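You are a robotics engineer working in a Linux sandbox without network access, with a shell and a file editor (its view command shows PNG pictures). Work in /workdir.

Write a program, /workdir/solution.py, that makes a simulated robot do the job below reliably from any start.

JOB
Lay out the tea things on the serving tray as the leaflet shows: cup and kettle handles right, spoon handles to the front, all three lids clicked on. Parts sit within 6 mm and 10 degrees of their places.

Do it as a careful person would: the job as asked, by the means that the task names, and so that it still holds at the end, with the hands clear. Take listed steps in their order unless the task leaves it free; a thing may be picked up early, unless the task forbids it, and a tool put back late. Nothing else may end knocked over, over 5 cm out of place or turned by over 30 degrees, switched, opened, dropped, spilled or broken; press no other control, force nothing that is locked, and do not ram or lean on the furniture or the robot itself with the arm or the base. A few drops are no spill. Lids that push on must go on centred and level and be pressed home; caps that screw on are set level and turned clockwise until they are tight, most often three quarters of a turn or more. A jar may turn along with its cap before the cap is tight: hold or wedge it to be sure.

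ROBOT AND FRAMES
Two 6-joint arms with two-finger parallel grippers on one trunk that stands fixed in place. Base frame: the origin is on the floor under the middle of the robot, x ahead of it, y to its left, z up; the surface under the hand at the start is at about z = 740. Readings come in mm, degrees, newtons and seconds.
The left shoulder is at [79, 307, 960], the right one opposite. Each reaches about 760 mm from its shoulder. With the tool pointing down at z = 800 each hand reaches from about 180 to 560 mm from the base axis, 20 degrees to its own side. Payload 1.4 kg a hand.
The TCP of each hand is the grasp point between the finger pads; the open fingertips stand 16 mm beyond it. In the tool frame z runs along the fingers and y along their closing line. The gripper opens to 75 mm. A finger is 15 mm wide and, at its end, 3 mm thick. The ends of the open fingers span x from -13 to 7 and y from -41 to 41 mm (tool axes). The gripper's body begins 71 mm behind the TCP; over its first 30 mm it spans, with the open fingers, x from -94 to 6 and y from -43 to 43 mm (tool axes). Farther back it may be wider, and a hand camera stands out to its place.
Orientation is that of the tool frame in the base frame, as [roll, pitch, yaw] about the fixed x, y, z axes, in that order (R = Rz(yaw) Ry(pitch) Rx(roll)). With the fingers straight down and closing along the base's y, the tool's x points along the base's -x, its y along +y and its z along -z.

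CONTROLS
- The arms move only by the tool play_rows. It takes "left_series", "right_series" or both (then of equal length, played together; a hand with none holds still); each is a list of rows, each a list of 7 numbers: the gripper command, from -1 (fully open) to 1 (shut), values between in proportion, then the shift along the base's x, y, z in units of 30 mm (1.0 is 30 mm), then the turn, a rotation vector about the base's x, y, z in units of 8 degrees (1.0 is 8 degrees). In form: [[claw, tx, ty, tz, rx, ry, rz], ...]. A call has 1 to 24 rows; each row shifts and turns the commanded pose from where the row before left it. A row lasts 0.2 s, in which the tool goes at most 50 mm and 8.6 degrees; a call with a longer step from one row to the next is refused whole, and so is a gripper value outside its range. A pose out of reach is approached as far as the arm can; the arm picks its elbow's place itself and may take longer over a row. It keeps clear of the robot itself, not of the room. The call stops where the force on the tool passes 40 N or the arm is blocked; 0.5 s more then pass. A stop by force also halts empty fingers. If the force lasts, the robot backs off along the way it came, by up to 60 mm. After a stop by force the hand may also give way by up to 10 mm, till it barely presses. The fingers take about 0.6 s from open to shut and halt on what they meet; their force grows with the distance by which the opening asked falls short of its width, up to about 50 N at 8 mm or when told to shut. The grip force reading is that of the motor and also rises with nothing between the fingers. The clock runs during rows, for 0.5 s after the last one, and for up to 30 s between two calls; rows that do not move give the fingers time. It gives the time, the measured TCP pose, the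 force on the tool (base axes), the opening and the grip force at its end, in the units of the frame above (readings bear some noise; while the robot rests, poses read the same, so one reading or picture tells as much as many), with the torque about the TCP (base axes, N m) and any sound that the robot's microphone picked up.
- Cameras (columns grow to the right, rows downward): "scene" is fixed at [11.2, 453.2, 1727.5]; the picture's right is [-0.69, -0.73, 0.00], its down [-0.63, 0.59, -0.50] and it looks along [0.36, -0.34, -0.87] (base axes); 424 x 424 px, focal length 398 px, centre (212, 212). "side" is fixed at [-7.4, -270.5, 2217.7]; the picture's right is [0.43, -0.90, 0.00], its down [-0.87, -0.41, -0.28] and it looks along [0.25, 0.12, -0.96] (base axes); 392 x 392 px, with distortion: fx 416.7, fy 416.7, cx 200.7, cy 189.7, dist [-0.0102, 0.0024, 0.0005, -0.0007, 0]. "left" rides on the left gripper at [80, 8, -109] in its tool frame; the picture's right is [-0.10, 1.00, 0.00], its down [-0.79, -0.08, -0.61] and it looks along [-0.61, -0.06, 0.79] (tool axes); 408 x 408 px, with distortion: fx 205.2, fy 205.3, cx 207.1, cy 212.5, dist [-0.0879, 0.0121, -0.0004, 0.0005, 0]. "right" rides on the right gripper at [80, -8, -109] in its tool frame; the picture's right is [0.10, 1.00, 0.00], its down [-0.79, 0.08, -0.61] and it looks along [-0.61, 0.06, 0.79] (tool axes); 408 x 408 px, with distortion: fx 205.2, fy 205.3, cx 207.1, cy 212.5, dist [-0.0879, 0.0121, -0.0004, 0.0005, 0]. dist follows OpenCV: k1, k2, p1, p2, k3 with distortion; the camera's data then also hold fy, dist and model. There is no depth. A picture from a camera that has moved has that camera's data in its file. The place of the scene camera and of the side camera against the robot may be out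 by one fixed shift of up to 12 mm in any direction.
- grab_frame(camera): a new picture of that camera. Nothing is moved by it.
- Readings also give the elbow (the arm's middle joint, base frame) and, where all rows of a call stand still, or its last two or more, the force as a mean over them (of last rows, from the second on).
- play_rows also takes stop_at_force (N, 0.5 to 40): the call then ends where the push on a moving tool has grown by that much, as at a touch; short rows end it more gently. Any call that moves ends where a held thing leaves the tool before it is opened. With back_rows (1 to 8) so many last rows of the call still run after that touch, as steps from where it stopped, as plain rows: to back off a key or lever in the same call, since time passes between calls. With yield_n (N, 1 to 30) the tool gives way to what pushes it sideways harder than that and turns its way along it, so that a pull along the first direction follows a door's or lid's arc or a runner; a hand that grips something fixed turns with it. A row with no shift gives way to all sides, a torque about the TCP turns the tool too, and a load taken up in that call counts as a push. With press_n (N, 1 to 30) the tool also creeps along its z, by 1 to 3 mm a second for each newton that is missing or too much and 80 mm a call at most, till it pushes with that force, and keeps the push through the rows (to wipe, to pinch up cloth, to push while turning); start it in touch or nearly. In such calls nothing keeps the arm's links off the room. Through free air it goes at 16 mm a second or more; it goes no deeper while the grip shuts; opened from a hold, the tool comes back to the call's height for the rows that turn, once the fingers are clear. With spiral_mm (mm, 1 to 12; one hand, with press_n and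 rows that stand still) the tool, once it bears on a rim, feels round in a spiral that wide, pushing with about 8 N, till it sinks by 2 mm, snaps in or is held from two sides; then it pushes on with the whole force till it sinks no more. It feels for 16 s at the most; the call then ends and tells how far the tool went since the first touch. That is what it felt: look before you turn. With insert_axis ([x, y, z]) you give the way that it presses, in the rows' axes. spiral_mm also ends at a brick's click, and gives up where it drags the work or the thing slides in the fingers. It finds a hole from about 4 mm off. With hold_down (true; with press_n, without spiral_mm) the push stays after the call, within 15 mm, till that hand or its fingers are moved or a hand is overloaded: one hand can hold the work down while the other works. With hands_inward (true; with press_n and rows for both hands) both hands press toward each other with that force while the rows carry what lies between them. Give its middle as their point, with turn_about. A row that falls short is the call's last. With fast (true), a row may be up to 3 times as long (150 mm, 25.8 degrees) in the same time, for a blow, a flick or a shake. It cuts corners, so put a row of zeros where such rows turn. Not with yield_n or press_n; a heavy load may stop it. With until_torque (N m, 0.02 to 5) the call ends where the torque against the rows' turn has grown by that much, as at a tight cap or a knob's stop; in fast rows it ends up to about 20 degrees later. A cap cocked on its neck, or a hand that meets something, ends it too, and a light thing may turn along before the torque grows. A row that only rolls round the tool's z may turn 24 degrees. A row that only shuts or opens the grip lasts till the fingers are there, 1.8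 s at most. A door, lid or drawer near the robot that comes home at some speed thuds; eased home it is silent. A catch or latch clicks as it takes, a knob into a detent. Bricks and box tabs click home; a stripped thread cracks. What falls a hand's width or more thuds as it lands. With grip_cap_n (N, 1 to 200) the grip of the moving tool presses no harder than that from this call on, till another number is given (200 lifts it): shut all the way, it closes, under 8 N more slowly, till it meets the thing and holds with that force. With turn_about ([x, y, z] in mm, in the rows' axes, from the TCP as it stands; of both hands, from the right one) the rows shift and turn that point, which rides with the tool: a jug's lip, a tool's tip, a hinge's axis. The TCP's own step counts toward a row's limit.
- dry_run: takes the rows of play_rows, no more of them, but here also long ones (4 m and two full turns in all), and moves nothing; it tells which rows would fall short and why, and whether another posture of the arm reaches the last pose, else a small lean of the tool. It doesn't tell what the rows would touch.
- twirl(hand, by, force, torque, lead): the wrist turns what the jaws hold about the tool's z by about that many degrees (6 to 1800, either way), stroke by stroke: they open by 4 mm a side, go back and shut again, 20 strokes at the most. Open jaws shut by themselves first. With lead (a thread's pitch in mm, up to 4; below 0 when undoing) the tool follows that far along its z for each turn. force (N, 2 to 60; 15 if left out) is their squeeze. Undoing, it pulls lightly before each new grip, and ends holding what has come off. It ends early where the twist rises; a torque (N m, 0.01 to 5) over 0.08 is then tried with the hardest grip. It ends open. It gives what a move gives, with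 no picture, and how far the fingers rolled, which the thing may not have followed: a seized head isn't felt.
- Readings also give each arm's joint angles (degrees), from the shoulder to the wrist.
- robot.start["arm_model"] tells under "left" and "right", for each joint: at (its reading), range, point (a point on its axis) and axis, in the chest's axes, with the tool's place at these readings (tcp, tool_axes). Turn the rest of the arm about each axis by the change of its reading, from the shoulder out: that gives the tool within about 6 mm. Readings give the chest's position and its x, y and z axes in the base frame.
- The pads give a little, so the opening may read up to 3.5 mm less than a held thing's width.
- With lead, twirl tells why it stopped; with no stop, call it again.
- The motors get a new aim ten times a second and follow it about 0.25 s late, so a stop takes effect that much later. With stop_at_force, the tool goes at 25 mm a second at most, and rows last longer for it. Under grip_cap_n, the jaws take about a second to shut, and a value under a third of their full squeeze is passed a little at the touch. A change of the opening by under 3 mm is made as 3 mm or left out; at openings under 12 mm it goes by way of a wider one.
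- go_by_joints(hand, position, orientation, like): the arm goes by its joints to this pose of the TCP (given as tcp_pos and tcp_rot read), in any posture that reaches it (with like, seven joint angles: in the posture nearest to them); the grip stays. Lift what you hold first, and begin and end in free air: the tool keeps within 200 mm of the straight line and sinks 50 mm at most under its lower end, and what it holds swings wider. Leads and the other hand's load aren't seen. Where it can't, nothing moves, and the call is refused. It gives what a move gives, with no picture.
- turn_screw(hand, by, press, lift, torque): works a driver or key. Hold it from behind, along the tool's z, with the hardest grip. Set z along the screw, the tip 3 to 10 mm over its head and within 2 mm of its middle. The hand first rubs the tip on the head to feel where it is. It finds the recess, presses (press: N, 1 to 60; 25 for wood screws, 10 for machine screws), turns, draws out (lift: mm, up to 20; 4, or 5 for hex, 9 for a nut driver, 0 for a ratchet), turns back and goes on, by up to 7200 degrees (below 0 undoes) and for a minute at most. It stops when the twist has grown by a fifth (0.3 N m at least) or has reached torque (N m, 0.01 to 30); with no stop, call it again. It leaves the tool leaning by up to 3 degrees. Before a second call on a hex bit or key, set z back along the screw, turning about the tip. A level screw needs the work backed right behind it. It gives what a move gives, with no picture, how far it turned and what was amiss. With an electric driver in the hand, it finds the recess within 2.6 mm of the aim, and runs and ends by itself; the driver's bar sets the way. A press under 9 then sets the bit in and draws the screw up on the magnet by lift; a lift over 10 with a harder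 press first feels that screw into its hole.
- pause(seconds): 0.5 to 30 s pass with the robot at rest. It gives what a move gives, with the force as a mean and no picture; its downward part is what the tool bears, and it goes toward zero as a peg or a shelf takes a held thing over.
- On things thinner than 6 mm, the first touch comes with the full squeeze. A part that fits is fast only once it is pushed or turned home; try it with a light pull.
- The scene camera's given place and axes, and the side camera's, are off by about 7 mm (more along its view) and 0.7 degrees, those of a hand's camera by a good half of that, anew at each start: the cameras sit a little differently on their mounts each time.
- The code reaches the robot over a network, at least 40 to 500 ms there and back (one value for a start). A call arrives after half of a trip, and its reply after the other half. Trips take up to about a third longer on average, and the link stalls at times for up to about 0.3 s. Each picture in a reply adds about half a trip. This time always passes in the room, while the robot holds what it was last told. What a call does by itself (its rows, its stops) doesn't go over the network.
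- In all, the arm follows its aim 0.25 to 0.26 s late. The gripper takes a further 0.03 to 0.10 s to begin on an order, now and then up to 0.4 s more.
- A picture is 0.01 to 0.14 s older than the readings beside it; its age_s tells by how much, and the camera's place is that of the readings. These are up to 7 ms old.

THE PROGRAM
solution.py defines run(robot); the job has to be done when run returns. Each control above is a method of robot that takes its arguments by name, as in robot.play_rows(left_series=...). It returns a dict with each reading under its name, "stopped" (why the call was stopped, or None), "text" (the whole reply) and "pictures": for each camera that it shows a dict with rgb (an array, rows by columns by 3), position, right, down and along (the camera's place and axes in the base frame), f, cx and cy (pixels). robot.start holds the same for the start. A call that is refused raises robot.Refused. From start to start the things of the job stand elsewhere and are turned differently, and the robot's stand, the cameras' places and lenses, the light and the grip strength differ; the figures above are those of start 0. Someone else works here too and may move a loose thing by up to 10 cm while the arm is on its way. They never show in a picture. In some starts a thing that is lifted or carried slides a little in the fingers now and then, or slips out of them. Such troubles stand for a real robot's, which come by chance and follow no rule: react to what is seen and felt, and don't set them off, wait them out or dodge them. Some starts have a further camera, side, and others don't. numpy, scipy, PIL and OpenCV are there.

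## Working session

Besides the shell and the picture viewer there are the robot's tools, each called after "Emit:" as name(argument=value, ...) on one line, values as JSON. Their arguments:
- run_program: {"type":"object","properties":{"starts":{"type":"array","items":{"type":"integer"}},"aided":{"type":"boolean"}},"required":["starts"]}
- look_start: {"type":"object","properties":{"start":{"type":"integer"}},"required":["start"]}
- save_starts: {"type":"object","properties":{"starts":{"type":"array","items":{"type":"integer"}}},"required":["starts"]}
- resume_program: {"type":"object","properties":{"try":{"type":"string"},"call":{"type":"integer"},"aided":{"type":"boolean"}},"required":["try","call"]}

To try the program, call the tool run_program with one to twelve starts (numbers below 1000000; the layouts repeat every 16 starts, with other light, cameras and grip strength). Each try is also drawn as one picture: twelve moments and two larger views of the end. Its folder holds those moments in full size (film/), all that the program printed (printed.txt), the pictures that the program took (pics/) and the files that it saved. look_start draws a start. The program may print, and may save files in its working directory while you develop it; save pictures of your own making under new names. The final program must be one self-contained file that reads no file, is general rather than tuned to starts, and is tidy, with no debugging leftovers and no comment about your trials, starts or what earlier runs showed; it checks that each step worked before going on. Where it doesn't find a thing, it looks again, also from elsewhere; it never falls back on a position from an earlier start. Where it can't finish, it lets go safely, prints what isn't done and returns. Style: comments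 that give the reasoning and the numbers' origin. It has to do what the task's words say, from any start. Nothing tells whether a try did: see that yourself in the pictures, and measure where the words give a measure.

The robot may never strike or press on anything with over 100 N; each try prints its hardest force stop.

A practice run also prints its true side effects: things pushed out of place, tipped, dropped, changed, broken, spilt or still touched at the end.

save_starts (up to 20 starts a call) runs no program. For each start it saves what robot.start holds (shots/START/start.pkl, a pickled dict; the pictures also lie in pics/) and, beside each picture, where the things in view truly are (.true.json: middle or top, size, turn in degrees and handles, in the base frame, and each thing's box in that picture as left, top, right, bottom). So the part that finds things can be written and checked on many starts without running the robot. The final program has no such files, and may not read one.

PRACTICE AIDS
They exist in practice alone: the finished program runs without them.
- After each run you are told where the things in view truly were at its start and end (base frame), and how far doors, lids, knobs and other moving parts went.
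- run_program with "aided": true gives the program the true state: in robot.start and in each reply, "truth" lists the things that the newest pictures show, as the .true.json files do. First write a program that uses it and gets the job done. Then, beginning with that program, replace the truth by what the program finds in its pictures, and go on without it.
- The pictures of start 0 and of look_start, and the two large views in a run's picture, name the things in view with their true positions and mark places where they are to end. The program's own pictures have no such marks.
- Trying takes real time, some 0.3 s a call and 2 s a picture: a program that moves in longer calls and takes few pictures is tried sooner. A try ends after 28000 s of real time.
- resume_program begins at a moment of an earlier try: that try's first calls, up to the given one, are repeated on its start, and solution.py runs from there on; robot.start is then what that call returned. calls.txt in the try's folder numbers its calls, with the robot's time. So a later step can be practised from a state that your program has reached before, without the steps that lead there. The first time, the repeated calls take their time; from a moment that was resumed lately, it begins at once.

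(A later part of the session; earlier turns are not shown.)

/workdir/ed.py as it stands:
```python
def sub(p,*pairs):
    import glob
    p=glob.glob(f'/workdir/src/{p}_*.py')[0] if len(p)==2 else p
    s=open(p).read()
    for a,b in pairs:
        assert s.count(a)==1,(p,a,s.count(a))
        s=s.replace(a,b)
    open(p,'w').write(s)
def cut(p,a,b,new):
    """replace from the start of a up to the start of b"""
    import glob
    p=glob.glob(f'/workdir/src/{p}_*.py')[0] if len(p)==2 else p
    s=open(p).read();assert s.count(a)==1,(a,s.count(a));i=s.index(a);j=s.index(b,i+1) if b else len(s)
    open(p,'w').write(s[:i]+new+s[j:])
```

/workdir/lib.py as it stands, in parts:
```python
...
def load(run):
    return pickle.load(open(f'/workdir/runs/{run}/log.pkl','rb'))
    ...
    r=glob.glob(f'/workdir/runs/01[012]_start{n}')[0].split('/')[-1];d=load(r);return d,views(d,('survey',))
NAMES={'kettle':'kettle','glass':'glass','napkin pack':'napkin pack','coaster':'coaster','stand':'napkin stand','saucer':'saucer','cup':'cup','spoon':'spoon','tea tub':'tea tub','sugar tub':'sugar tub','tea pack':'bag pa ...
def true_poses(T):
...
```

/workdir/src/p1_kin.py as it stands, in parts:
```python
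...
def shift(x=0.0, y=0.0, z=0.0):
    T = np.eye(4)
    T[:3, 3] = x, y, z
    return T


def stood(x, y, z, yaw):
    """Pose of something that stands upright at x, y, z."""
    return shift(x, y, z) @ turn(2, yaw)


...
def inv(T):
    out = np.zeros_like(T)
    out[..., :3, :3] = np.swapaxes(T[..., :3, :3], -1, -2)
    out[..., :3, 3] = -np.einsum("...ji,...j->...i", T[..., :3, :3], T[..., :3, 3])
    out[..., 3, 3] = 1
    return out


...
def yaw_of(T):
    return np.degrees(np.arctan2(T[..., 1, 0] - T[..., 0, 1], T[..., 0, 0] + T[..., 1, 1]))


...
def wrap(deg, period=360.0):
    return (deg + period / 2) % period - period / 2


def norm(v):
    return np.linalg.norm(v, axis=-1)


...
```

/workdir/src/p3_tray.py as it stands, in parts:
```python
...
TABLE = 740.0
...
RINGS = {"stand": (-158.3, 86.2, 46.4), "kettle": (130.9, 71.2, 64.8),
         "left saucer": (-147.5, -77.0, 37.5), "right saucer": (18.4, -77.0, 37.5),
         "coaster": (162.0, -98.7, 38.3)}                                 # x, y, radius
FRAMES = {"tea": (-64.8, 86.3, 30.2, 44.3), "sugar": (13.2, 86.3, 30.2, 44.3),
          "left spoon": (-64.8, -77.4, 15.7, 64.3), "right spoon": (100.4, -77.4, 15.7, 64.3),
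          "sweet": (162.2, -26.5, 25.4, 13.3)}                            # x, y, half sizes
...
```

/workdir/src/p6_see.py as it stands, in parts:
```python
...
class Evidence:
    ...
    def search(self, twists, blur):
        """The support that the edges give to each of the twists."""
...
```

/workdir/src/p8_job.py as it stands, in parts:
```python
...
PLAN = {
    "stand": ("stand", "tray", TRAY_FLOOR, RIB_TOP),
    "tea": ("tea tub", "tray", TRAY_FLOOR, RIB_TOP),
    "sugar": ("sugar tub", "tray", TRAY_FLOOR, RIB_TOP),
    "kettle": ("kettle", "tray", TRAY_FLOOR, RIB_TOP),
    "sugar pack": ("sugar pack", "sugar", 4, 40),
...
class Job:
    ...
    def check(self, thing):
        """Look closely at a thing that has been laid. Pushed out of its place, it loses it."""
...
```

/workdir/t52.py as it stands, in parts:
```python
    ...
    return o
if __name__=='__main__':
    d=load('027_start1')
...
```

Emit:
run_program(starts=[0,1,2,5,6,7,8,9], aided=true)

```text
start 0: the program ran to its end; ended at 1289 s after 811 calls; force stops 0; side effects: none; picture: runs/034_start0/film.png
truly, at the start (base frame, mm): serving tray middle [318.0, 43.0, 749.0], turned -92.0 degrees; small guest kettle middle [434.0, 428.0, 810.0], turned -85.0 degrees; small fluted glass middle [259.0, 469.0, 790.0], turned -85.0 degrees; banded napkin pack middle [284.0, 360.0, 777.0], turned 5.0 degrees; rimmed cork coaster middle [397.0, -573.0, 746.0], turned -120.0 degrees; round napkin stand middle [696.0, -489.0, 768.0], turned -65.0 degrees; blue-rimmed saucer middle [222.0, -326.0, 748.0], turned -87.0 degrees; blue-banded cup middle [371.0, -247.0, 771.0], turned -170.0 degrees; black-handled spoon middle [530.0, 4.0, 745.0], turned 16.0 degrees; blue-rimmed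 saucer middle [237.0, -500.0, 748.0], turned -70.0 degrees; blue-banded cup middle [355.0, -354.0, 771.0], turned -172.0 degrees; black-handled spoon middle [587.0, -22.0, 745.0], turned -3.0 degrees; pink tea tub middle [516.0, -266.0, 760.0], turned -93.0 degrees; tea bag pack middle [719.0, -348.0, 757.0], turned 26.0 degrees; pink sugar tub middle [463.0, -342.0, 760.0], turned -100.0 degrees; sugar sachet pack middle [551.0, -172.0, 757.0], turned 165.0 degrees
truly, at the end (base frame, mm): serving tray middle [317.0, 42.0, 749.0], turned -92.0 degrees; small guest kettle middle [384.0, -113.0, 812.0], turned -96.0 degrees; small fluted glass middle [214.0, -119.0, 798.0], turned -41.0 degrees; banded napkin pack middle [408.0, 202.0, 787.0], turned -91.0 degrees; rimmed cork coaster middle [215.0, -120.0, 752.0], turned 29.0 degrees; round napkin stand middle [408.0, 199.0, 774.0], turned 89.0 degrees; blue-rimmed saucer middle [246.0, 194.0, 755.0], turned -119.0 degrees; blue-banded cup middle [237.0, 14.0, 782.0], turned -91.0 degrees; black-handled spoon middle [242.0, 108.0, 751.0], turned -92.0 degrees; blue-rimmed saucer middle [239.0, 26.0, 754.0], turned -93.0 degrees; blue-banded cup middle [249.0, 182.0, 782.0], turned -93.0 degrees; black-handled spoon middle [237.0, -57.0, 751.0], turned -93.0 degrees; pink tea tub middle [408.0, 104.0, 766.0], turned -91.0 degrees; tea bag pack middle [407.0, 104.0, 767.0], turned 89.0 degrees; pink sugar tub middle [405.0, 24.0, 766.0], turned -92.0 degrees; sugar sachet pack middle [402.0, 25.0, 767.0], turned 87.0 degrees
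undone []
cpu 94

start 1: the program ran to its end; ended at 1484 s after 917 calls; force stops 0; side effects: none; picture: runs/034_start1/film.png
truly, at the start (base frame, mm): serving tray middle [314.0, 40.0, 749.0], turned -94.0 degrees; small guest kettle middle [431.0, 469.0, 810.0], turned -85.0 degrees; small fluted glass middle [256.0, 509.0, 790.0], turned -85.0 degrees; banded napkin pack middle [282.0, 401.0, 777.0], turned 5.0 degrees; rimmed cork coaster middle [372.0, -513.0, 746.0], turned -16.0 degrees; round napkin stand middle [743.0, -384.0, 768.0], turned 135.0 degrees; blue-rimmed saucer middle [213.0, -304.0, 748.0], turned -82.0 degrees; blue-banded cup middle [356.0, -265.0, 771.0], turned -160.0 degrees; black-handled spoon middle [530.0, -42.0, 745.0], turned 6.0 degrees; blue-rimmed saucer middle [208.0, -453.0, 748.0], turned -85.0 degrees; blue-banded cup middle [370.0, -371.0, 771.0], turned 170.0 degrees; black-handled spoon middle [587.0, -33.0, 745.0], turned -3.0 degrees; pink tea tub middle [611.0, -286.0, 760.0], turned 111.0 degrees; tea bag pack middle [615.0, -168.0, 757.0], turned -132.0 degrees; pink sugar tub middle [478.0, -295.0, 760.0], turned -91.0 degrees; sugar sachet pack middle [745.0, -191.0, 757.0], turned 84.0 degrees
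truly, at the end (base frame, mm): serving tray middle [314.0, 40.0, 749.0], turned -94.0 degrees; small guest kettle middle [374.0, -120.0, 812.0], turned -95.0 degrees; small fluted glass middle [202.0, -116.0, 798.0], turned -43.0 degrees; banded napkin pack middle [412.0, 190.0, 787.0], turned -92.0 degrees; rimmed cork coaster middle [203.0, -118.0, 752.0], turned 96.0 degrees; round napkin stand middle [411.0, 190.0, 774.0], turned -89.0 degrees; blue-rimmed saucer middle [248.0, 194.0, 754.0], turned -68.0 degrees; blue-banded cup middle [237.0, 19.0, 782.0], turned -94.0 degrees; black-handled spoon middle [243.0, 111.0, 751.0], turned -94.0 degrees; blue-rimmed saucer middle [238.0, 29.0, 754.0], turned -71.0 degrees; blue-banded cup middle [249.0, 183.0, 782.0], turned -95.0 degrees; black-handled spoon middle [227.0, -57.0, 751.0], turned -94.0 degrees; pink tea tub middle [405.0, 99.0, 766.0], turned 86.0 degrees; tea bag pack middle [403.0, 99.0, 767.0], turned -94.0 degrees; pink sugar tub middle [399.0, 21.0, 766.0], turned -94.0 degrees; sugar sachet pack middle [396.0, 22.0, 767.0], turned 87.0 degrees
undone []
cpu 81

start 2: the program ran to its end; ended at 2593 s after 1257 calls; force stops 0; side effects: none; picture: runs/034_start2/film.png
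truly, at the start (base frame, mm): serving tray middle [375.0, 58.0, 749.0], turned -93.0 degrees; small guest kettle middle [474.0, 465.0, 810.0], turned -95.0 degrees; small fluted glass middle [310.0, 538.0, 790.0], turned -95.0 degrees; banded napkin pack middle [315.0, 427.0, 777.0], turned -5.0 degrees; rimmed cork coaster middle [398.0, -533.0, 746.0], turned -71.0 degrees; round napkin stand middle [731.0, -436.0, 768.0], turned -34.0 degrees; blue-rimmed saucer middle [276.0, -279.0, 748.0], turned -86.0 degrees; blue-banded cup middle [411.0, -236.0, 771.0], turned -179.0 degrees; black-handled spoon middle [582.0, -46.0, 745.0], turned -10.0 degrees; blue-rimmed saucer middle [264.0, -461.0, 748.0], turned 87.0 degrees; blue-banded cup middle [427.0, -394.0, 771.0], turned 63.0 degrees; black-handled spoon middle [644.0, 2.0, 745.0], turned -5.0 degrees; pink tea tub middle [581.0, -260.0, 760.0], turned -88.0 degrees; tea bag pack middle [605.0, -163.0, 757.0], turned -34.0 degrees; pink sugar tub middle [535.0, -342.0, 760.0], turned -83.0 degrees; sugar sachet pack middle [758.0, -295.0, 757.0], turned -71.0 degrees
truly, at the end (base frame, mm): serving tray middle [375.0, 58.0, 749.0], turned -93.0 degrees; small guest kettle middle [442.0, -96.0, 812.0], turned -94.0 degrees; small fluted glass middle [267.0, -99.0, 798.0], turned 112.0 degrees; banded napkin pack middle [470.0, 215.0, 787.0], turned -94.0 degrees; rimmed cork coaster middle [270.0, -101.0, 752.0], turned 92.0 degrees; round napkin stand middle [469.0, 211.0, 774.0], turned 87.0 degrees; blue-rimmed saucer middle [295.0, 43.0, 754.0], turned -77.0 degrees; blue-banded cup middle [306.0, 197.0, 782.0], turned -93.0 degrees; black-handled spoon middle [299.0, 125.0, 751.0], turned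 -93.0 degrees; blue-rimmed saucer middle [307.0, 208.0, 754.0], turned 126.0 degrees; blue-banded cup middle [295.0, 31.0, 782.0], turned -92.0 degrees; black-handled spoon middle [294.0, -40.0, 751.0], turned -94.0 degrees; pink tea tub middle [468.0, 120.0, 766.0], turned -92.0 degrees; tea bag pack middle [466.0, 121.0, 767.0], turned -93.0 degrees; pink sugar tub middle [461.0, 40.0, 766.0], turned -92.0 degrees; sugar sachet pack middle [459.0, 42.0, 767.0], turned -93.0 degrees
undone [('kettle', 'the kettle is not to be seen')]
cpu 114

start 5: the program ran to its end; ended at 1345 s after 872 calls; force stops 0; side effects: none; picture: runs/034_start5/film.png
truly, at the start (base frame, mm): serving tray middle [318.0, 32.0, 749.0], turned -91.0 degrees; small guest kettle middle [521.0, 465.0, 810.0], turned -96.0 degrees; small fluted glass middle [358.0, 540.0, 790.0], turned -96.0 degrees; banded napkin pack middle [361.0, 429.0, 777.0], turned -6.0 degrees; rimmed cork coaster middle [379.0, -521.0, 746.0], turned 129.0 degrees; round napkin stand middle [641.0, -540.0, 768.0], turned -137.0 degrees; blue-rimmed saucer middle [219.0, -276.0, 748.0], turned -93.0 degrees; blue-banded cup middle [359.0, -260.0, 771.0], turned -131.0 degrees; black-handled spoon middle [528.0, -81.0, 745.0], turned 2.0 degrees; blue-rimmed saucer middle [233.0, -534.0, 748.0], turned 11.0 degrees; blue-banded cup middle [313.0, -400.0, 771.0], turned -171.0 degrees; black-handled spoon middle [590.0, -70.0, 745.0], turned -3.0 degrees; pink tea tub middle [532.0, -252.0, 760.0], turned -96.0 degrees; tea bag pack middle [630.0, -228.0, 757.0], turned 74.0 degrees; pink sugar tub middle [536.0, -337.0, 760.0], turned -77.0 degrees; sugar sachet pack middle [677.0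, -314.0, 757.0], turned 156.0 degrees
truly, at the end (base frame, mm): serving tray middle [312.0, 26.0, 749.0], turned -90.0 degrees; small guest kettle middle [388.0, -125.0, 812.0], turned -91.0 degrees; small fluted glass middle [213.0, -139.0, 798.0], turned -178.0 degrees; banded napkin pack middle [398.0, 185.0, 787.0], turned -90.0 degrees; rimmed cork coaster middle [214.0, -139.0, 752.0], turned 106.0 degrees; round napkin stand middle [399.0, 182.0, 774.0], turned -90.0 degrees; blue-rimmed saucer middle [232.0, 171.0, 755.0], turned -112.0 degrees; blue-banded cup middle [235.0, -3.0, 782.0], turned -91.0 degrees; black-handled spoon middle [235.0, 88.0, 751.0], turned -90.0 degrees; blue-rimmed saucer middle [236.0, 8.0, 754.0], turned -2.0 degrees; blue-banded cup middle [233.0, 157.0, 782.0], turned -90.0 degrees; black-handled spoon middle [238.0, -74.0, 751.0], turned -90.0 degrees; pink tea tub middle [399.0, 92.0, 766.0], turned -90.0 degrees; tea bag pack middle [397.0, 91.0, 767.0], turned 89.0 degrees; pink sugar tub middle [400.0, 14.0, 766.0], turned -90.0 degrees; sugar sachet pack middle [400.0, 11.0, 767.0], turned -90.0 degrees
undone []
cpu 90

start 6: the program ran to its end; ended at 1362 s after 743 calls; force stops 0; side effects: none; picture: runs/034_start6/film.png
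truly, at the start (base frame, mm): serving tray middle [389.0, 66.0, 749.0], turned -90.0 degrees; small guest kettle middle [460.0, 452.0, 810.0], turned -91.0 degrees; small fluted glass middle [291.0, 513.0, 790.0], turned -91.0 degrees; banded napkin pack middle [304.0, 403.0, 777.0], turned -1.0 degrees; rimmed cork coaster middle [414.0, -524.0, 746.0], turned 156.0 degrees; round napkin stand middle [666.0, -486.0, 768.0], turned 42.0 degrees; blue-rimmed saucer middle [255.0, -272.0, 748.0], turned -99.0 degrees; blue-banded cup middle [412.0, -263.0, 771.0], turned -153.0 degrees; black-handled spoon middle [587.0, -39.0, 745.0], turned 7.0 degrees; blue-rimmed saucer middle [263.0, -487.0, 748.0], turned -105.0 degrees; blue-banded cup middle [418.0, -361.0, 771.0], turned -173.0 degrees; black-handled spoon middle [634.0, -46.0, 745.0], turned 0.0 degrees; pink tea tub middle [560.0, -233.0, 760.0], turned -92.0 degrees; tea bag pack middle [662.0, -203.0, 757.0], turned 43.0 degrees; pink sugar tub middle [577.0, -321.0, 760.0], turned -62.0 degrees; sugar sachet pack middle [711.0, -290.0, 757.0], turned -123.0 degrees
truly, at the end (base frame, mm): serving tray middle [389.0, 66.0, 749.0], turned -89.0 degrees; small guest kettle middle [465.0, -88.0, 812.0], turned -87.0 degrees; small fluted glass middle [296.0, -100.0, 798.0], turned -43.0 degrees; banded napkin pack middle [475.0, 225.0, 787.0], turned -87.0 degrees; rimmed cork coaster middle [293.0, -100.0, 752.0], turned -160.0 degrees; round napkin stand middle [474.0, 226.0, 774.0], turned 92.0 degrees; blue-rimmed saucer middle [311.0, 210.0, 754.0], turned -130.0 degrees; blue-banded cup middle [312.0, 199.0, 782.0], turned -89.0 degrees; black-handled spoon middle [310.0, 127.0, 751.0],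 turned -89.0 degrees; blue-rimmed saucer middle [313.0, 43.0, 754.0], turned 121.0 degrees; blue-banded cup middle [313.0, 32.0, 782.0], turned -89.0 degrees; black-handled spoon middle [313.0, -37.0, 751.0], turned -90.0 degrees; pink tea tub middle [479.0, 132.0, 766.0], turned -89.0 degrees; tea bag pack middle [479.0, 132.0, 767.0], turned 92.0 degrees; pink sugar tub middle [479.0, 55.0, 766.0], turned -89.0 degrees; sugar sachet pack middle [477.0, 56.0, 767.0], turned -89.0 degrees
undone []
cpu 69

start 7: the program ran to its end; ended at 2053 s after 1328 calls; force stops 0; side effects: none; picture: runs/034_start7/film.png
truly, at the start (base frame, mm): serving tray middle [359.0, 32.0, 749.0], turned -91.0 degrees; small guest kettle middle [465.0, 423.0, 810.0], turned -93.0 degrees; small fluted glass middle [298.0, 489.0, 790.0], turned -93.0 degrees; banded napkin pack middle [307.0, 378.0, 777.0], turned -3.0 degrees; rimmed cork coaster middle [407.0, -479.0, 746.0], turned -89.0 degrees; round napkin stand middle [746.0, -439.0, 768.0], turned 134.0 degrees; blue-rimmed saucer middle [266.0, -296.0, 748.0], turned -79.0 degrees; blue-banded cup middle [401.0, -243.0, 771.0], turned 179.0 degrees; black-handled spoon middle [564.0, -33.0, 745.0], turned -22.0 degrees; blue-rimmed saucer middle [287.0, -493.0, 748.0], turned 88.0 degrees; blue-banded cup middle [405.0, -369.0, 771.0], turned 174.0 degrees; black-handled spoon middle [639.0, -25.0, 745.0], turned 4.0 degrees; pink tea tub middle [532.0, -277.0, 760.0], turned -95.0 degrees; tea bag pack middle [693.0, -184.0, 757.0], turned -91.0 degrees; pink sugar tub middle [810.0, -211.0, 760.0], turned -76.0 degrees; sugar sachet pack middle [581.0, -157.0, 757.0], turned -13.0 degrees
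truly, at the end (base frame, mm): serving tray middle [360.0, 32.0, 749.0], turned -91.0 degrees; small guest kettle middle [433.0, -124.0, 812.0], turned -92.0 degrees; small fluted glass middle [260.0, -129.0, 798.0], turned 118.0 degrees; banded napkin pack middle [447.0, 190.0, 787.0], turned -86.0 degrees; rimmed cork coaster middle [259.0, -131.0, 752.0], turned 90.0 degrees; round napkin stand middle [447.0, 188.0, 774.0], turned -88.0 degrees; blue-rimmed saucer middle [283.0, 15.0, 754.0], turned -88.0 degrees; blue-banded cup middle [286.0, 2.0, 782.0], turned -92.0 degrees; black-handled spoon middle [229.0, 96.0, 757.0], turned 92.0 degrees; blue-rimmed saucer middle [284.0, 179.0, 754.0], turned 135.0 degrees; blue-banded cup middle [286.0, 167.0, 782.0], turned -90.0 degrees; black-handled spoon middle [675.0, -34.0, 745.0], turned 5.0 degrees; pink tea tub middle [450.0, 96.0, 766.0], turned -90.0 degrees; tea bag pack middle [449.0, 98.0, 767.0], turned -90.0 degrees; pink sugar tub middle [448.0, 15.0, 766.0], turned 90.0 degrees; sugar sachet pack middle [448.0, 14.0, 767.0], turned -92.0 degrees
undone [('left spoon', 'the spoon is out of reach'), ('right spoon', 'the spoon is out of reach')]
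cpu 126

start 8: the program ran to its end; ended at 1334 s after 733 calls; force stops 0; side effects: none; picture: runs/034_start8/film.png
truly, at the start (base frame, mm): serving tray middle [334.0, -10.0, 749.0], turned -91.0 degrees; small guest kettle middle [421.0, 396.0, 810.0], turned -85.0 degrees; small fluted glass middle [247.0, 440.0, 790.0], turned -85.0 degrees; banded napkin pack middle [271.0, 331.0, 777.0], turned 5.0 degrees; rimmed cork coaster middle [367.0, -568.0, 746.0], turned 38.0 degrees; round napkin stand middle [730.0, -564.0, 768.0], turned 22.0 degrees; blue-rimmed saucer middle [203.0, -326.0, 748.0], turned -85.0 degrees; blue-banded cup middle [354.0, -316.0, 771.0], turned -150.0 degrees; black-handled spoon middle [542.0, -91.0, 745.0], turned 3.0 degrees; blue-rimmed saucer middle [225.0, -499.0, 748.0], turned -99.0 degrees; blue-banded cup middle [361.0, -417.0, 771.0], turned 157.0 degrees; black-handled spoon middle [591.0, -118.0, 745.0], turned 0.0 degrees; pink tea tub middle [595.0, -423.0, 760.0], turned 175.0 degrees; tea bag pack middle [679.0, -344.0, 757.0], turned -97.0 degrees; pink sugar tub middle [493.0, -351.0, 760.0], turned 41.0 degrees; sugar sachet pack middle [559.0, -249.0, 757.0], turned -115.0 degrees
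truly, at the end (base frame, mm): serving tray middle [334.0, -10.0, 749.0], turned -90.0 degrees; small guest kettle middle [409.0, -165.0, 812.0], turned -91.0 degrees; small fluted glass middle [236.0, -174.0, 798.0], turned 124.0 degrees; banded napkin pack middle [420.0, 150.0, 787.0], turned -91.0 degrees; rimmed cork coaster middle [236.0, -175.0, 752.0], turned -172.0 degrees; round napkin stand middle [421.0, 148.0, 774.0], turned 89.0 degrees; blue-rimmed saucer middle [255.0, -28.0, 754.0], turned -73.0 degrees; blue-banded cup middle [255.0, -40.0, 782.0], turned -92.0 degrees; black-handled spoon middle [257.0, 52.0, 751.0], turned -91.0 degrees; blue-rimmed saucer middle [256.0, 137.0, 754.0], turned -38.0 degrees; blue-banded cup middle [255.0, 125.0, 782.0], turned -90.0 degrees; black-handled spoon middle [256.0, -111.0, 751.0], turned -91.0 degrees; pink tea tub middle [422.0, 54.0, 766.0], turned -90.0 degrees; tea bag pack middle [421.0, 54.0, 767.0], turned -91.0 degrees; pink sugar tub middle [420.0, -27.0, 766.0], turned 89.0 degrees; sugar sachet pack middle [421.0, -27.0, 767.0], turned -90.0 degrees
undone []
cpu 71

start 9: the program ran to its end; ended at 1396 s after 869 calls; force stops 0; side effects: none; picture: runs/034_start9/film.png
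truly, at the start (base frame, mm): serving tray middle [375.0, 79.0, 749.0], turned -90.0 degrees; small guest kettle middle [451.0, 543.0, 810.0], turned -74.0 degrees; small fluted glass middle [272.0, 549.0, 790.0], turned -74.0 degrees; banded napkin pack middle [318.0, 448.0, 777.0], turned 16.0 degrees; rimmed cork coaster middle [418.0, -520.0, 746.0], turned 164.0 degrees; round napkin stand middle [665.0, -464.0, 768.0], turned -177.0 degrees; blue-rimmed saucer middle [270.0, -245.0, 748.0], turned -80.0 degrees; blue-banded cup middle [404.0, -216.0, 771.0], turned -150.0 degrees; black-handled spoon middle [590.0, -7.0, 745.0], turned 2.0 degrees; blue-rimmed saucer middle [273.0, -389.0, 748.0], turned -95.0 degrees; blue-banded cup middle [403.0, -364.0, 771.0], turned 6.0 degrees; black-handled spoon middle [641.0, 18.0, 745.0], turned -2.0 degrees; pink tea tub middle [516.0, -185.0, 760.0], turned -92.0 degrees; tea bag pack middle [659.0, -140.0, 757.0], turned 109.0 degrees; pink sugar tub middle [531.0, -275.0, 760.0], turned 10.0 degrees; sugar sachet pack middle [633.0, -306.0, 757.0], turned -72.0 degrees
truly, at the end (base frame, mm): serving tray middle [376.0, 79.0, 749.0], turned -90.0 degrees; small guest kettle middle [450.0, -72.0, 812.0], turned -91.0 degrees; small fluted glass middle [273.0, -87.0, 798.0], turned 92.0 degrees; banded napkin pack middle [466.0, 236.0, 787.0], turned -90.0 degrees; rimmed cork coaster middle [275.0, -84.0, 752.0], turned -161.0 degrees; round napkin stand middle [466.0, 235.0, 774.0], turned -91.0 degrees; blue-rimmed saucer middle [299.0, 61.0, 754.0], turned -63.0 degrees; blue-banded cup middle [304.0, 215.0, 782.0], turned -91.0 degrees; black-handled spoon middle [297.0, 143.0, 751.0], turned -90.0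 degrees; blue-rimmed saucer middle [302.0, 226.0, 754.0], turned -82.0 degrees; blue-banded cup middle [299.0, 46.0, 782.0], turned -95.0 degrees; black-handled spoon middle [298.0, -22.0, 751.0], turned -91.0 degrees; pink tea tub middle [466.0, 144.0, 766.0], turned -90.0 degrees; tea bag pack middle [463.0, 143.0, 767.0], turned 89.0 degrees; pink sugar tub middle [466.0, 66.0, 766.0], turned 90.0 degrees; sugar sachet pack middle [461.0, 66.0, 767.0], turned -92.0 degrees
undone []
cpu 77
```

```bash
cd /workdir; ./sm.sh 034_start{0,1,2,5,6,7,8,9}; grep -h "CHECK\|checked" runs/034_*/log.txt | cut -c1-60 | head -50
```

```text
== 034_start0
stand*2 . . . review*0 . tpack*2 . . . . Rsaucer*3 Lsaucer*3 coaster BAD(5mm,0.0,t0) . Lspoon*2 Rspoon*2 review*0 . Lcup BAD(6mm,-1.0,t1) . review*0
== 034_start1
. . . . review*0 . . napkins*2 slid*3 [nosnap,R:there is no room for t] tlid*3 [!the held thing left ,R:stopped in row 10 (rig,LF] . . Lsaucer*2 . sweet*2 Lspoon*2 Rspoon*2 review*0 . Lcup BAD(5mm,-1.0,t0) Rcup BAD(6mm,0.0,t1) review*0
== 034_start2
. . . . review*0 . . . . tlid [nosnapx2] . . Lsaucer*2 . . Lspoon*2 Rspoon*2 review*0 [LF,SV] FAILED kettle the kettle is not to be seen
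== 034_start5
. . . kettle*2 review*0 spack*2 . . . tlid*2 [nosnap] . Rsaucer*3 Lsaucer*3 . . Lspoon*3 [R:the arm fell short,LF] Rspoon*2 review*0 glass*2 [!the held thing left ,R:stopped in row 6 (left,LF] . . review*0
== 034_start6
. . . . review*0 . . . slid [nosnap] tlid*2 . Rsaucer BAD(5mm,0.0,t1) Lsaucer BAD(5mm,-0.0,t1) . . Lspoon*2 Rspoon*2 review*0 glass*3 . . review*0
== 034_start7
. . sugar*2 . review*0 . . . sugar*4 [nosnapx7] slid*4 [nosnapx5] tlid [nosnapx2] . Rsaucer*2 . . sweet*2 FAILED left spoon the spoon is out of reach
== 034_start8
stand*2 . . . review*0 . . . slid*2 tlid*2 . . . . . Lspoon*3 [R:it isnt there,LF] Rspoon*2 review*0 . . . review*0
== 034_start9
stand BAD(6mm,-1.0,t0) tea BAD(5mm,0.0,t0) . kettle*2 [!the held thing left ,R:stopped in row 6 (left,LF] review*0 . . . slid*2 [nosnap] tlid*2 . . Lsaucer*2 . . Lspoon*3 Rspoon*2 review*0 glass*3 BAD(6mm,-0.0,t0) Lcup BAD(6mm,-1.0,t0) . review*0
[289 499s]   CHECK stand
[294 505s]   checked stand
[910 1471s]   CHECK stand
[915 1478s]   checked stand
[617 1279s]   CHECK kettle
[753 1564s]   checked None
[1000 2067s]   CHECK left saucer
[1006 2080s]   checked left saucer
[746 1160s]   CHECK kettle
[752 1169s]   checked kettle
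[633 1169s]   CHECK coaster
[639 1180s]   checked coaster
[661 1217s]   CHECK coaster
[666 1224s]   checked coaster
[437 677s]   CHECK sugar
[443 688s]   checked None
[1269 1958s]   CHECK glass
[1275 1968s]   checked glass
[640 1156s]   CHECK left spoon
[645 1165s]   checked left spoon
[719 1303s]   CHECK kettle
[725 1315s]   checked kettle
[725 1315s]   CHECK left spoon
[731 1327s]   checked left spoon
[732 1185s]   CHECK coaster
[738 1196s]   checked coaster
[767 1239s]   CHECK coaster
[772 1246s]   checked coaster
```

```bash
cd /workdir; python3 - <<'EOF'
import pickle
d=pickle.load(open('runs/034_start9/log.pkl','rb'))
for t in d['log'][-1]['truth'][:3]: print(t)
print(d['tray'])
EOF
ls shots/9; head -c 900 shots/9/pics/*scene*.true.json; grep -n "RINGS\|FRAMES" -A3 src/p3_tray.py | head -20
```

```text
{'name': 'serving tray', 'centre': [376.0, 79.0, 749.0], 'size': [440.0, 310.0, 18.0], 'yaw': -90.0, 'tilt': 0, 'foot_top_z': [740.0, 758.0]}
{'name': 'small guest kettle', 'centre': [450.0, -72.0, 812.0], 'size': [175.0, 120.0, 132.0], 'yaw': -91.0, 'tilt': 0, 'foot_top_z': [746.0, 878.0], 'handles': [[449.0, -148.0, 822.0]]}
{'name': 'small fluted glass', 'centre': [273.0, -87.0, 798.0], 'size': [60.0, 58.0, 92.0], 'yaw': 92.0, 'tilt': 0, 'foot_top_z': [752.0, 844.0]}
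[[-2.93149488e-03  9.99995703e-01  0.00000000e+00  3.75042045e+02]
 [-9.99995703e-01 -2.93149488e-03  0.00000000e+00  8.16293771e+01]
 [ 0.00000000e+00  0.00000000e+00  1.00000000e+00  7.40000000e+02]
 [ 0.00000000e+00  0.00000000e+00  0.00000000e+00  1.00000000e+00]]
pics
start.pkl
{"time_s": 0.0, "things": [{"name": "serving tray", "centre": [375.0, 79.0, 749.0], "size": [440.0, 310.0, 18.0], "yaw": -90.0, "tilt": 0, "foot_top_z": [740.0, 758.0], "box": [166, 174, 296, 248]}, {"name": "small guest kettle", "centre": [451.0, 543.0, 810.0], "size": [175.0, 120.0, 132.0], "yaw": -74.0, "tilt": 0, "foot_top_z": [744.0, 876.0], "handles": [[473.0, 470.0, 820.0]], "box": [323, 159, 357, 198]}, {"name": "small fluted glass", "centre": [272.0, 549.0, 790.0], "size": [60.0, 58.0, 92.0], "yaw": -74.0, "tilt": 0, "foot_top_z": [744.0, 836.0], "box": [305, 149, 321, 172]}, {"name": "banded napkin pack", "centre": [318.0, 448.0, 777.0], "size": [100.0, 21.0, 66.0], "yaw": 16.0, "tilt": 0, "foot_top_z": [744.0, 810.0], "box": [288, 162, 311, 184]}, {"name": "rimmed cork coaster", "centre": [418.0, -520.0, 746.0], "size": [68.0, 68.0, 13.0], "yaw": 164.0, "tilt": 0, "foot_top_z"10:RINGS = {"stand": (-158.3, 86.2, 46.4), "kettle": (130.9, 71.2, 64.8),
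11-         "left saucer": (-147.5, -77.0, 37.5), "right saucer": (18.4, -77.0, 37.5),
12-         "coaster": (162.0, -98.7, 38.3)}                                 # x, y, radius
13:FRAMES = {"tea": (-64.8, 86.3, 30.2, 44.3), "sugar": (13.2, 86.3, 30.2, 44.3),
14-          "left spoon": (-64.8, -77.4, 15.7, 64.3), "right spoon": (100.4, -77.4, 15.7, 64.3),
15-          "sweet": (162.2, -26.5, 25.4, 13.3)}                            # x, y, half sizes
16-
--
20:    rings, frames = np.array(list(RINGS.values())), np.array(list(FRAMES.values()))
21-    xy = xy[..., None, :2]
22-    d = np.concatenate([norm(xy - rings[:, :2]) - rings[:, 2],
23-                        (abs(xy - frames[:, :2]) - frames[:, 2:]).max(-1)], -1)
```

```bash
cd /workdir; cat > ev.py <<'EOF'
"""ev.py RUN... : true end offsets (tray frame), from the last truth in the log"""
from lib import *
TN={'kettle':'kettle','glass':'glass','napkin pack':'napkin pack','coaster':'coaster','stand':'napkin stand','saucer':'saucer','cup':'cup','spoon':'spoon','tea tub':'tea tub','sugar tub':'sugar tub','tea pack':'bag pack','sugar pack':'sachet'}
PER={'kettle':360,'cup':360,'spoon':360,'glass':0,'coaster':0,'saucer':0}
def offsets(T,yaw_est=None):
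    t=[t for t in T if 'tray' in t['name']][0];y=t['yaw'] if yaw_est is None else t['yaw']+np.clip(wrap(yaw_est-t['yaw']),-.5,.5)
    tt=stood(*t['centre'][:2],TABLE,y);out={}
    for place,(name,host,foot,_) in PLAN.items():
        if name not in TN: continue
        G=tt@shift(*{**RINGS,**FRAMES}[place if host=='tray' else host][:2]);o=[]
        for t in T:
            if TN[name] in t['name']:
                P=stood(*t['centre'][:2],0,t['yaw'])@shift({'kettle':-22.5,'cup':-13.3}.get(name,0));D=inv(G)@P
                o.append((norm(D[:2,3]),D[:2,3],wrap(yaw_of(D),PER.get(name,180) or 1e-3),t.get('tilt',0),t['centre'][2]))
        if o: out[place]=min(o,key=lambda e:e[0])
    return out
def report(off,lim=4):
    s=[]
    for p,(d,xy,yaw,tilt,z) in off.items():
        h=PLAN[p][1];dh=norm(xy-off[h][1]) if h in off else 0
        if max(d,dh)>lim or abs(yaw)>5 or tilt>3: s.append(f"{p} {d:.1f}"+(f"/{dh:.1f}" if h!='tray' else '')+(f" yaw {yaw:.0f}" if abs(yaw)>5 else '')+(f" tilt {tilt}" if tilt>3 else ''))
    return f"{len(off)}: "+', '.join(s)
if __name__=='__main__':
    ALL={}
    for r in sys.argv[1:]:
        d=pickle.load(open(f'runs/{r}/log.pkl','rb'));T={}
        last=d.get('truth') or d['log'][-1]['truth']
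        off=offsets(last,yaw_of(d['tray']));print(r,report(off))
        for p,v in off.items(): ALL.setdefault(p,[]).append([*v[1],v[2]])
    if len(sys.argv)>4:
        for p,v in ALL.items():
            v=np.array(v);v=v[norm(v[:,:2])<12];print(f'{p:13s} mean',v.mean(0).round(1),'sd',v.std(0).round(1))
EOF
python3 ev.py 033_start3 034_start{0,1,2,5,6,7,8,9}
```

```text
033_start3 15: stand 4.8, napkins 4.4/1.0, glass 3.4/4.0
034_start0 15: napkins 4.1/3.0, left cup 7.0/3.9
034_start1 15: stand 1.7 yaw 6, coaster 4.2, right cup 5.0/3.3
034_start2 15: kettle 4.6, napkins 3.3/4.1
034_start5 15: kettle 4.4
034_start6 15: tea 4.3, tea pack 4.3/0.0, right saucer 4.0, glass 5.3/3.0
034_start7 15: kettle 4.4, sugar pack 4.3/1.0, left spoon 54.3 yaw -177 tilt 6, right spoon 171.8 yaw -177 tilt 6
034_start8 15: kettle 5.4, coaster 4.4
034_start9 15: kettle 4.4, sugar pack 1.3/5.0, glass 5.7/3.6, left cup 5.1/3.2
stand         mean [1.  0.9 1. ] sd [1.4 1.8 1.9]
tea           mean [-0.5  2.4  0.3] sd [0.6 1.4 0.4]
sugar         mean [0.6 1.7 0.1] sd [1.6 1.3 0.5]
kettle        mean [-0.2  3.3 -1. ] sd [1.7 1.2 1.7]
sugar pack    mean [ 0.4 -0.  -0.3] sd [2.3 1.7 1. ]
tea pack      mean [-0.5  0.9 -0. ] sd [1.1 1.7 0.8]
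napkins       mean [-0.7  1.   1.2] sd [1.9 1.8 1.9]
right saucer  mean [ 0.2 -0.2 -0. ] sd [1.5 1.3 0. ]
left saucer   mean [ 0.7  0.2 -0. ] sd [1.5 1.6 0. ]
coaster       mean [ 2.4  0.3 -0. ] sd [1.1 1.2 0. ]
left spoon    mean [ 1.8 -0.1 -0.1] sd [1.2 1.2 0.4]
right spoon   mean [ 0.8  0.3 -0.6] sd [1.4 1.1 0.6]
glass         mean [ 1.9  0.3 -0. ] sd [1.4 2.5 0. ]
left cup      mean [-0.6  1.4 -0.3] sd [2.1 2.5 0.7]
right cup     mean [-1.1  0.1 -0.9] sd [1.9 1.8 1.7]
```

```bash
cd /workdir; cat > t60.py <<'EOF'
from ev import *
import re
D={}
for r in sys.argv[1:]:
    d=pickle.load(open(f'runs/{r}/log.pkl','rb'));off=offsets(d['log'][-1]['truth'],yaw_of(d['tray']));last=None;E={}
    for l in open(f'runs/{r}/log.txt'):
        if 'stands [' in l: last=eval(l.split('stands ')[1])
        m=re.search(r' = (.*?) TRUE',l)
        if m and last: E[m[1]]=last;last=None
    for p,e in E.items():
        if PLAN[p][1]=='tray' and off[p][0]<12: D.setdefault(p,[]).append([*e[:2],*(off[p][1]-e[:2])])
for p,v in D.items(): v=np.array(v);print(f'{p:13s} est',v[:,:2].mean(0).round(1),v[:,:2].std(0).round(1),' true-est',v[:,2:].mean(0).round(1),v[:,2:].std(0).round(1),len(v))
EOF
python3 t60.py 033_start3 034_start{0,1,2,5,6,7,8,9}; sed -n 1,30p src/p3_tray.py
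```

```text
stand         est [-0.2 -0.6] [1.8 1.5]  true-est [1.1 1.5] [0.7 1. ] 9
tea           est [-1.1 -0.4] [0.5 1.1]  true-est [0.6 2.8] [0.8 1.2] 9
sugar         est [-0.9 -0. ] [1.1 0.9]  true-est [1.5 1.7] [0.8 1.1] 9
kettle        est [-0.3 -0.3] [1.1 0.9]  true-est [0.1 3.6] [1.1 1.6] 9
right saucer  est [-0.7 -1.5] [1.6 1.3]  true-est [0.8 1.3] [0.5 0.4] 9
left saucer   est [ 0.7 -0.8] [1.5 1.8]  true-est [0.1 1. ] [0.4 0.6] 9
coaster       est [ 1.  -1.2] [1.2 0.8]  true-est [1.4 1.5] [1.2 1.1] 9
left spoon    est [ 1.2 -0.5] [1.4 1.2]  true-est [0.6 0.5] [0.5 0.2] 8
right spoon   est [-0.   0.2] [1.3 1.1]  true-est [0.8 0.1] [0.2 0.3] 8


# ----------------------------------------------------------------------------------------------
# The tray. Its frame has x to the right and y to the back, as in the leaflet's plan, and z = 0 on
# the table. The raised gold outlines, measured in close-ups, serve as a calibration target.
# ----------------------------------------------------------------------------------------------

TABLE = 740.0
TRAY_FLOOR, RIB_MIDDLE, RIB_TOP = 6.0, 10.8, 11.5
RINGS = {"stand": (-158.3, 86.2, 46.4), "kettle": (130.9, 71.2, 64.8),
         "left saucer": (-147.5, -77.0, 37.5), "right saucer": (18.4, -77.0, 37.5),
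         "coaster": (162.0, -98.7, 38.3)}                                 # x, y, radius
FRAMES = {"tea": (-64.8, 86.3, 30.2, 44.3), "sugar": (13.2, 86.3, 30.2, 44.3),
          "left spoon": (-64.8, -77.4, 15.7, 64.3), "right spoon": (100.4, -77.4, 15.7, 64.3),
          "sweet": (162.2, -26.5, 25.4, 13.3)}                            # x, y, half sizes


def rib_distance(xy):
    """Signed distance to the nearest outline's middle line, positive outside."""
    rings, frames = np.array(list(RINGS.values())), np.array(list(FRAMES.values()))
    xy = xy[..., None, :2]
    d = np.concatenate([norm(xy - rings[:, :2]) - rings[:, 2],
                        (abs(xy - frames[:, :2]) - frames[:, 2:]).max(-1)], -1)
    return np.take_along_axis(d, abs(d).argmin(-1)[..., None], -1)[..., 0]


def grid(half_x, half_y, step, z=0.0):
    x, y = np.meshgrid(np.arange(-half_x, half_x + 1e-6, step),
                       np.arange(-half_y, half_y + 1e-6, step))
    return np.stack([x, y, np.full_like(x, z)], -1)
```

```bash
cd /workdir; python3 - <<'EOF'
from ed import *
sub('/workdir/ev.py',("G=tt@shift(*{**RINGS,**FRAMES}[place if host=='tray' else host][:2]);o=[]","xy=np.array({**RINGS,**FRAMES}[place if host=='tray' else host][:2]);G=tt@shift(xy[0]+.8,xy[1]+(2.3 if xy[1]>0 else .9));o=[]"))
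EOF
cat > t60.py <<'EOF'
from ev import *
D={}
for r in sys.argv[1:]:
    d=pickle.load(open(f'runs/{r}/log.pkl','rb'));off=offsets(d['log'][-1]['truth'],yaw_of(d['tray']))
    th=pickle.loads(pickle.load(open(f'runs/{r}/check.pkl','rb'))['end'])['things'];tray=th[0][1]
    for n,P,p in th:
        if p in off and off[p][0]<12:
            h=PLAN[p][1];e=(inv(tray)@P)[:2,3]-{**RINGS,**FRAMES}[p if h=='tray' else h][:2]
            D.setdefault(p,[]).append([*e,*(off[p][1]-e)])
for p in PLAN:
    if p in D: v=np.array(D[p]);print(f'{p:13s} est',v[:,:2].mean(0).round(1),v[:,:2].std(0).round(1),' true-est',v[:,2:].mean(0).round(1),v[:,2:].std(0).round(1),'max',norm(v[:,2:]).max().round(1),len(v))
EOF
python3 t60.py 033_start3 034_start{0,1,2,5,6,7,8,9}; python3 ev.py 033_start3 034_start{0,1,2,5,6,7,8,9} | head -9
```

```text
stand         est [-0.3 -0.6] [2.3 1.8]  true-est [ 0.5 -0.8] [1.1 0.7] max 3.6 9
tea           est [-1.  -0.6] [0.6 0.9]  true-est [-0.4  0.6] [0.8 0.9] max 2.5 9
sugar         est [-1.  -0.3] [1.  0.7]  true-est [ 0.9 -0.4] [0.7 1.1] max 2.7 9
kettle        est [0.1 0.8] [0.8 2.1]  true-est [-0.9  0.2] [0.9 1.9] max 4.1 8
sugar pack    est [-1.  -1.6] [1.7 1.4]  true-est [ 0.6 -0.8] [1.  1.2] max 2.4 9
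tea pack      est [-1.  -1.8] [1.  1.6]  true-est [-0.3  0.5] [0.7 1.2] max 3.4 9
napkins       est [-1.1 -0.2] [2.1 1.8]  true-est [-0.5 -1.2] [0.5 0.8] max 2.5 9
right saucer  est [-0.7 -1.5] [1.6 1.3]  true-est [0.1 0.4] [0.5 0.4] max 1.2 9
left saucer   est [ 0.6 -0.8] [1.5 1.8]  true-est [-0.6  0.1] [0.3 0.5] max 1.6 9
coaster       est [ 1.2 -1. ] [1.1 1.5]  true-est [0.5 0.4] [1.3 1.6] max 3.6 9
left spoon    est [ 1.2 -0.6] [1.4 1.2]  true-est [-0.2 -0.4] [0.5 0.3] max 1.0 8
right spoon   est [-0.   0.2] [1.3 1.1]  true-est [ 0.  -0.8] [0.2 0.3] max 1.4 8
glass         est [ 1.3 -1.5] [1.4 1.9]  true-est [-0.2  0.9] [0.9 1.3] max 3.5 9
left cup      est [-0.6  0.1] [2.2 2.5]  true-est [-0.8  0.4] [0.4 0.4] max 1.7 9
right cup     est [-1.4 -1.3] [2.2 1.8]  true-est [-0.5  0.5] [0.5 0.3] max 1.3 9
033_start3 15: glass 2.5/4.0
034_start0 15: napkins 5.1/3.0, left cup 6.8/3.9, right cup 4.1/2.2
034_start1 15: stand 3.6 yaw 6, sugar pack 6.0/3.2, tea pack 4.9/2.0, left cup 4.1/3.1, right cup 5.6/3.3
034_start2 15: sugar pack 4.4/2.8, napkins 4.1/4.1
034_start5 15: right cup 4.2/2.4
034_start6 15: glass 4.1/3.0
034_start7 15: left spoon 55.2 yaw -177 tilt 6, right spoon 172.8 yaw -177 tilt 6
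034_start8 15: napkins 5.1/2.2, left cup 4.3/1.6
034_start9 15: sugar pack 3.8/5.0, glass 5.9/3.6, left cup 4.6/3.2
```

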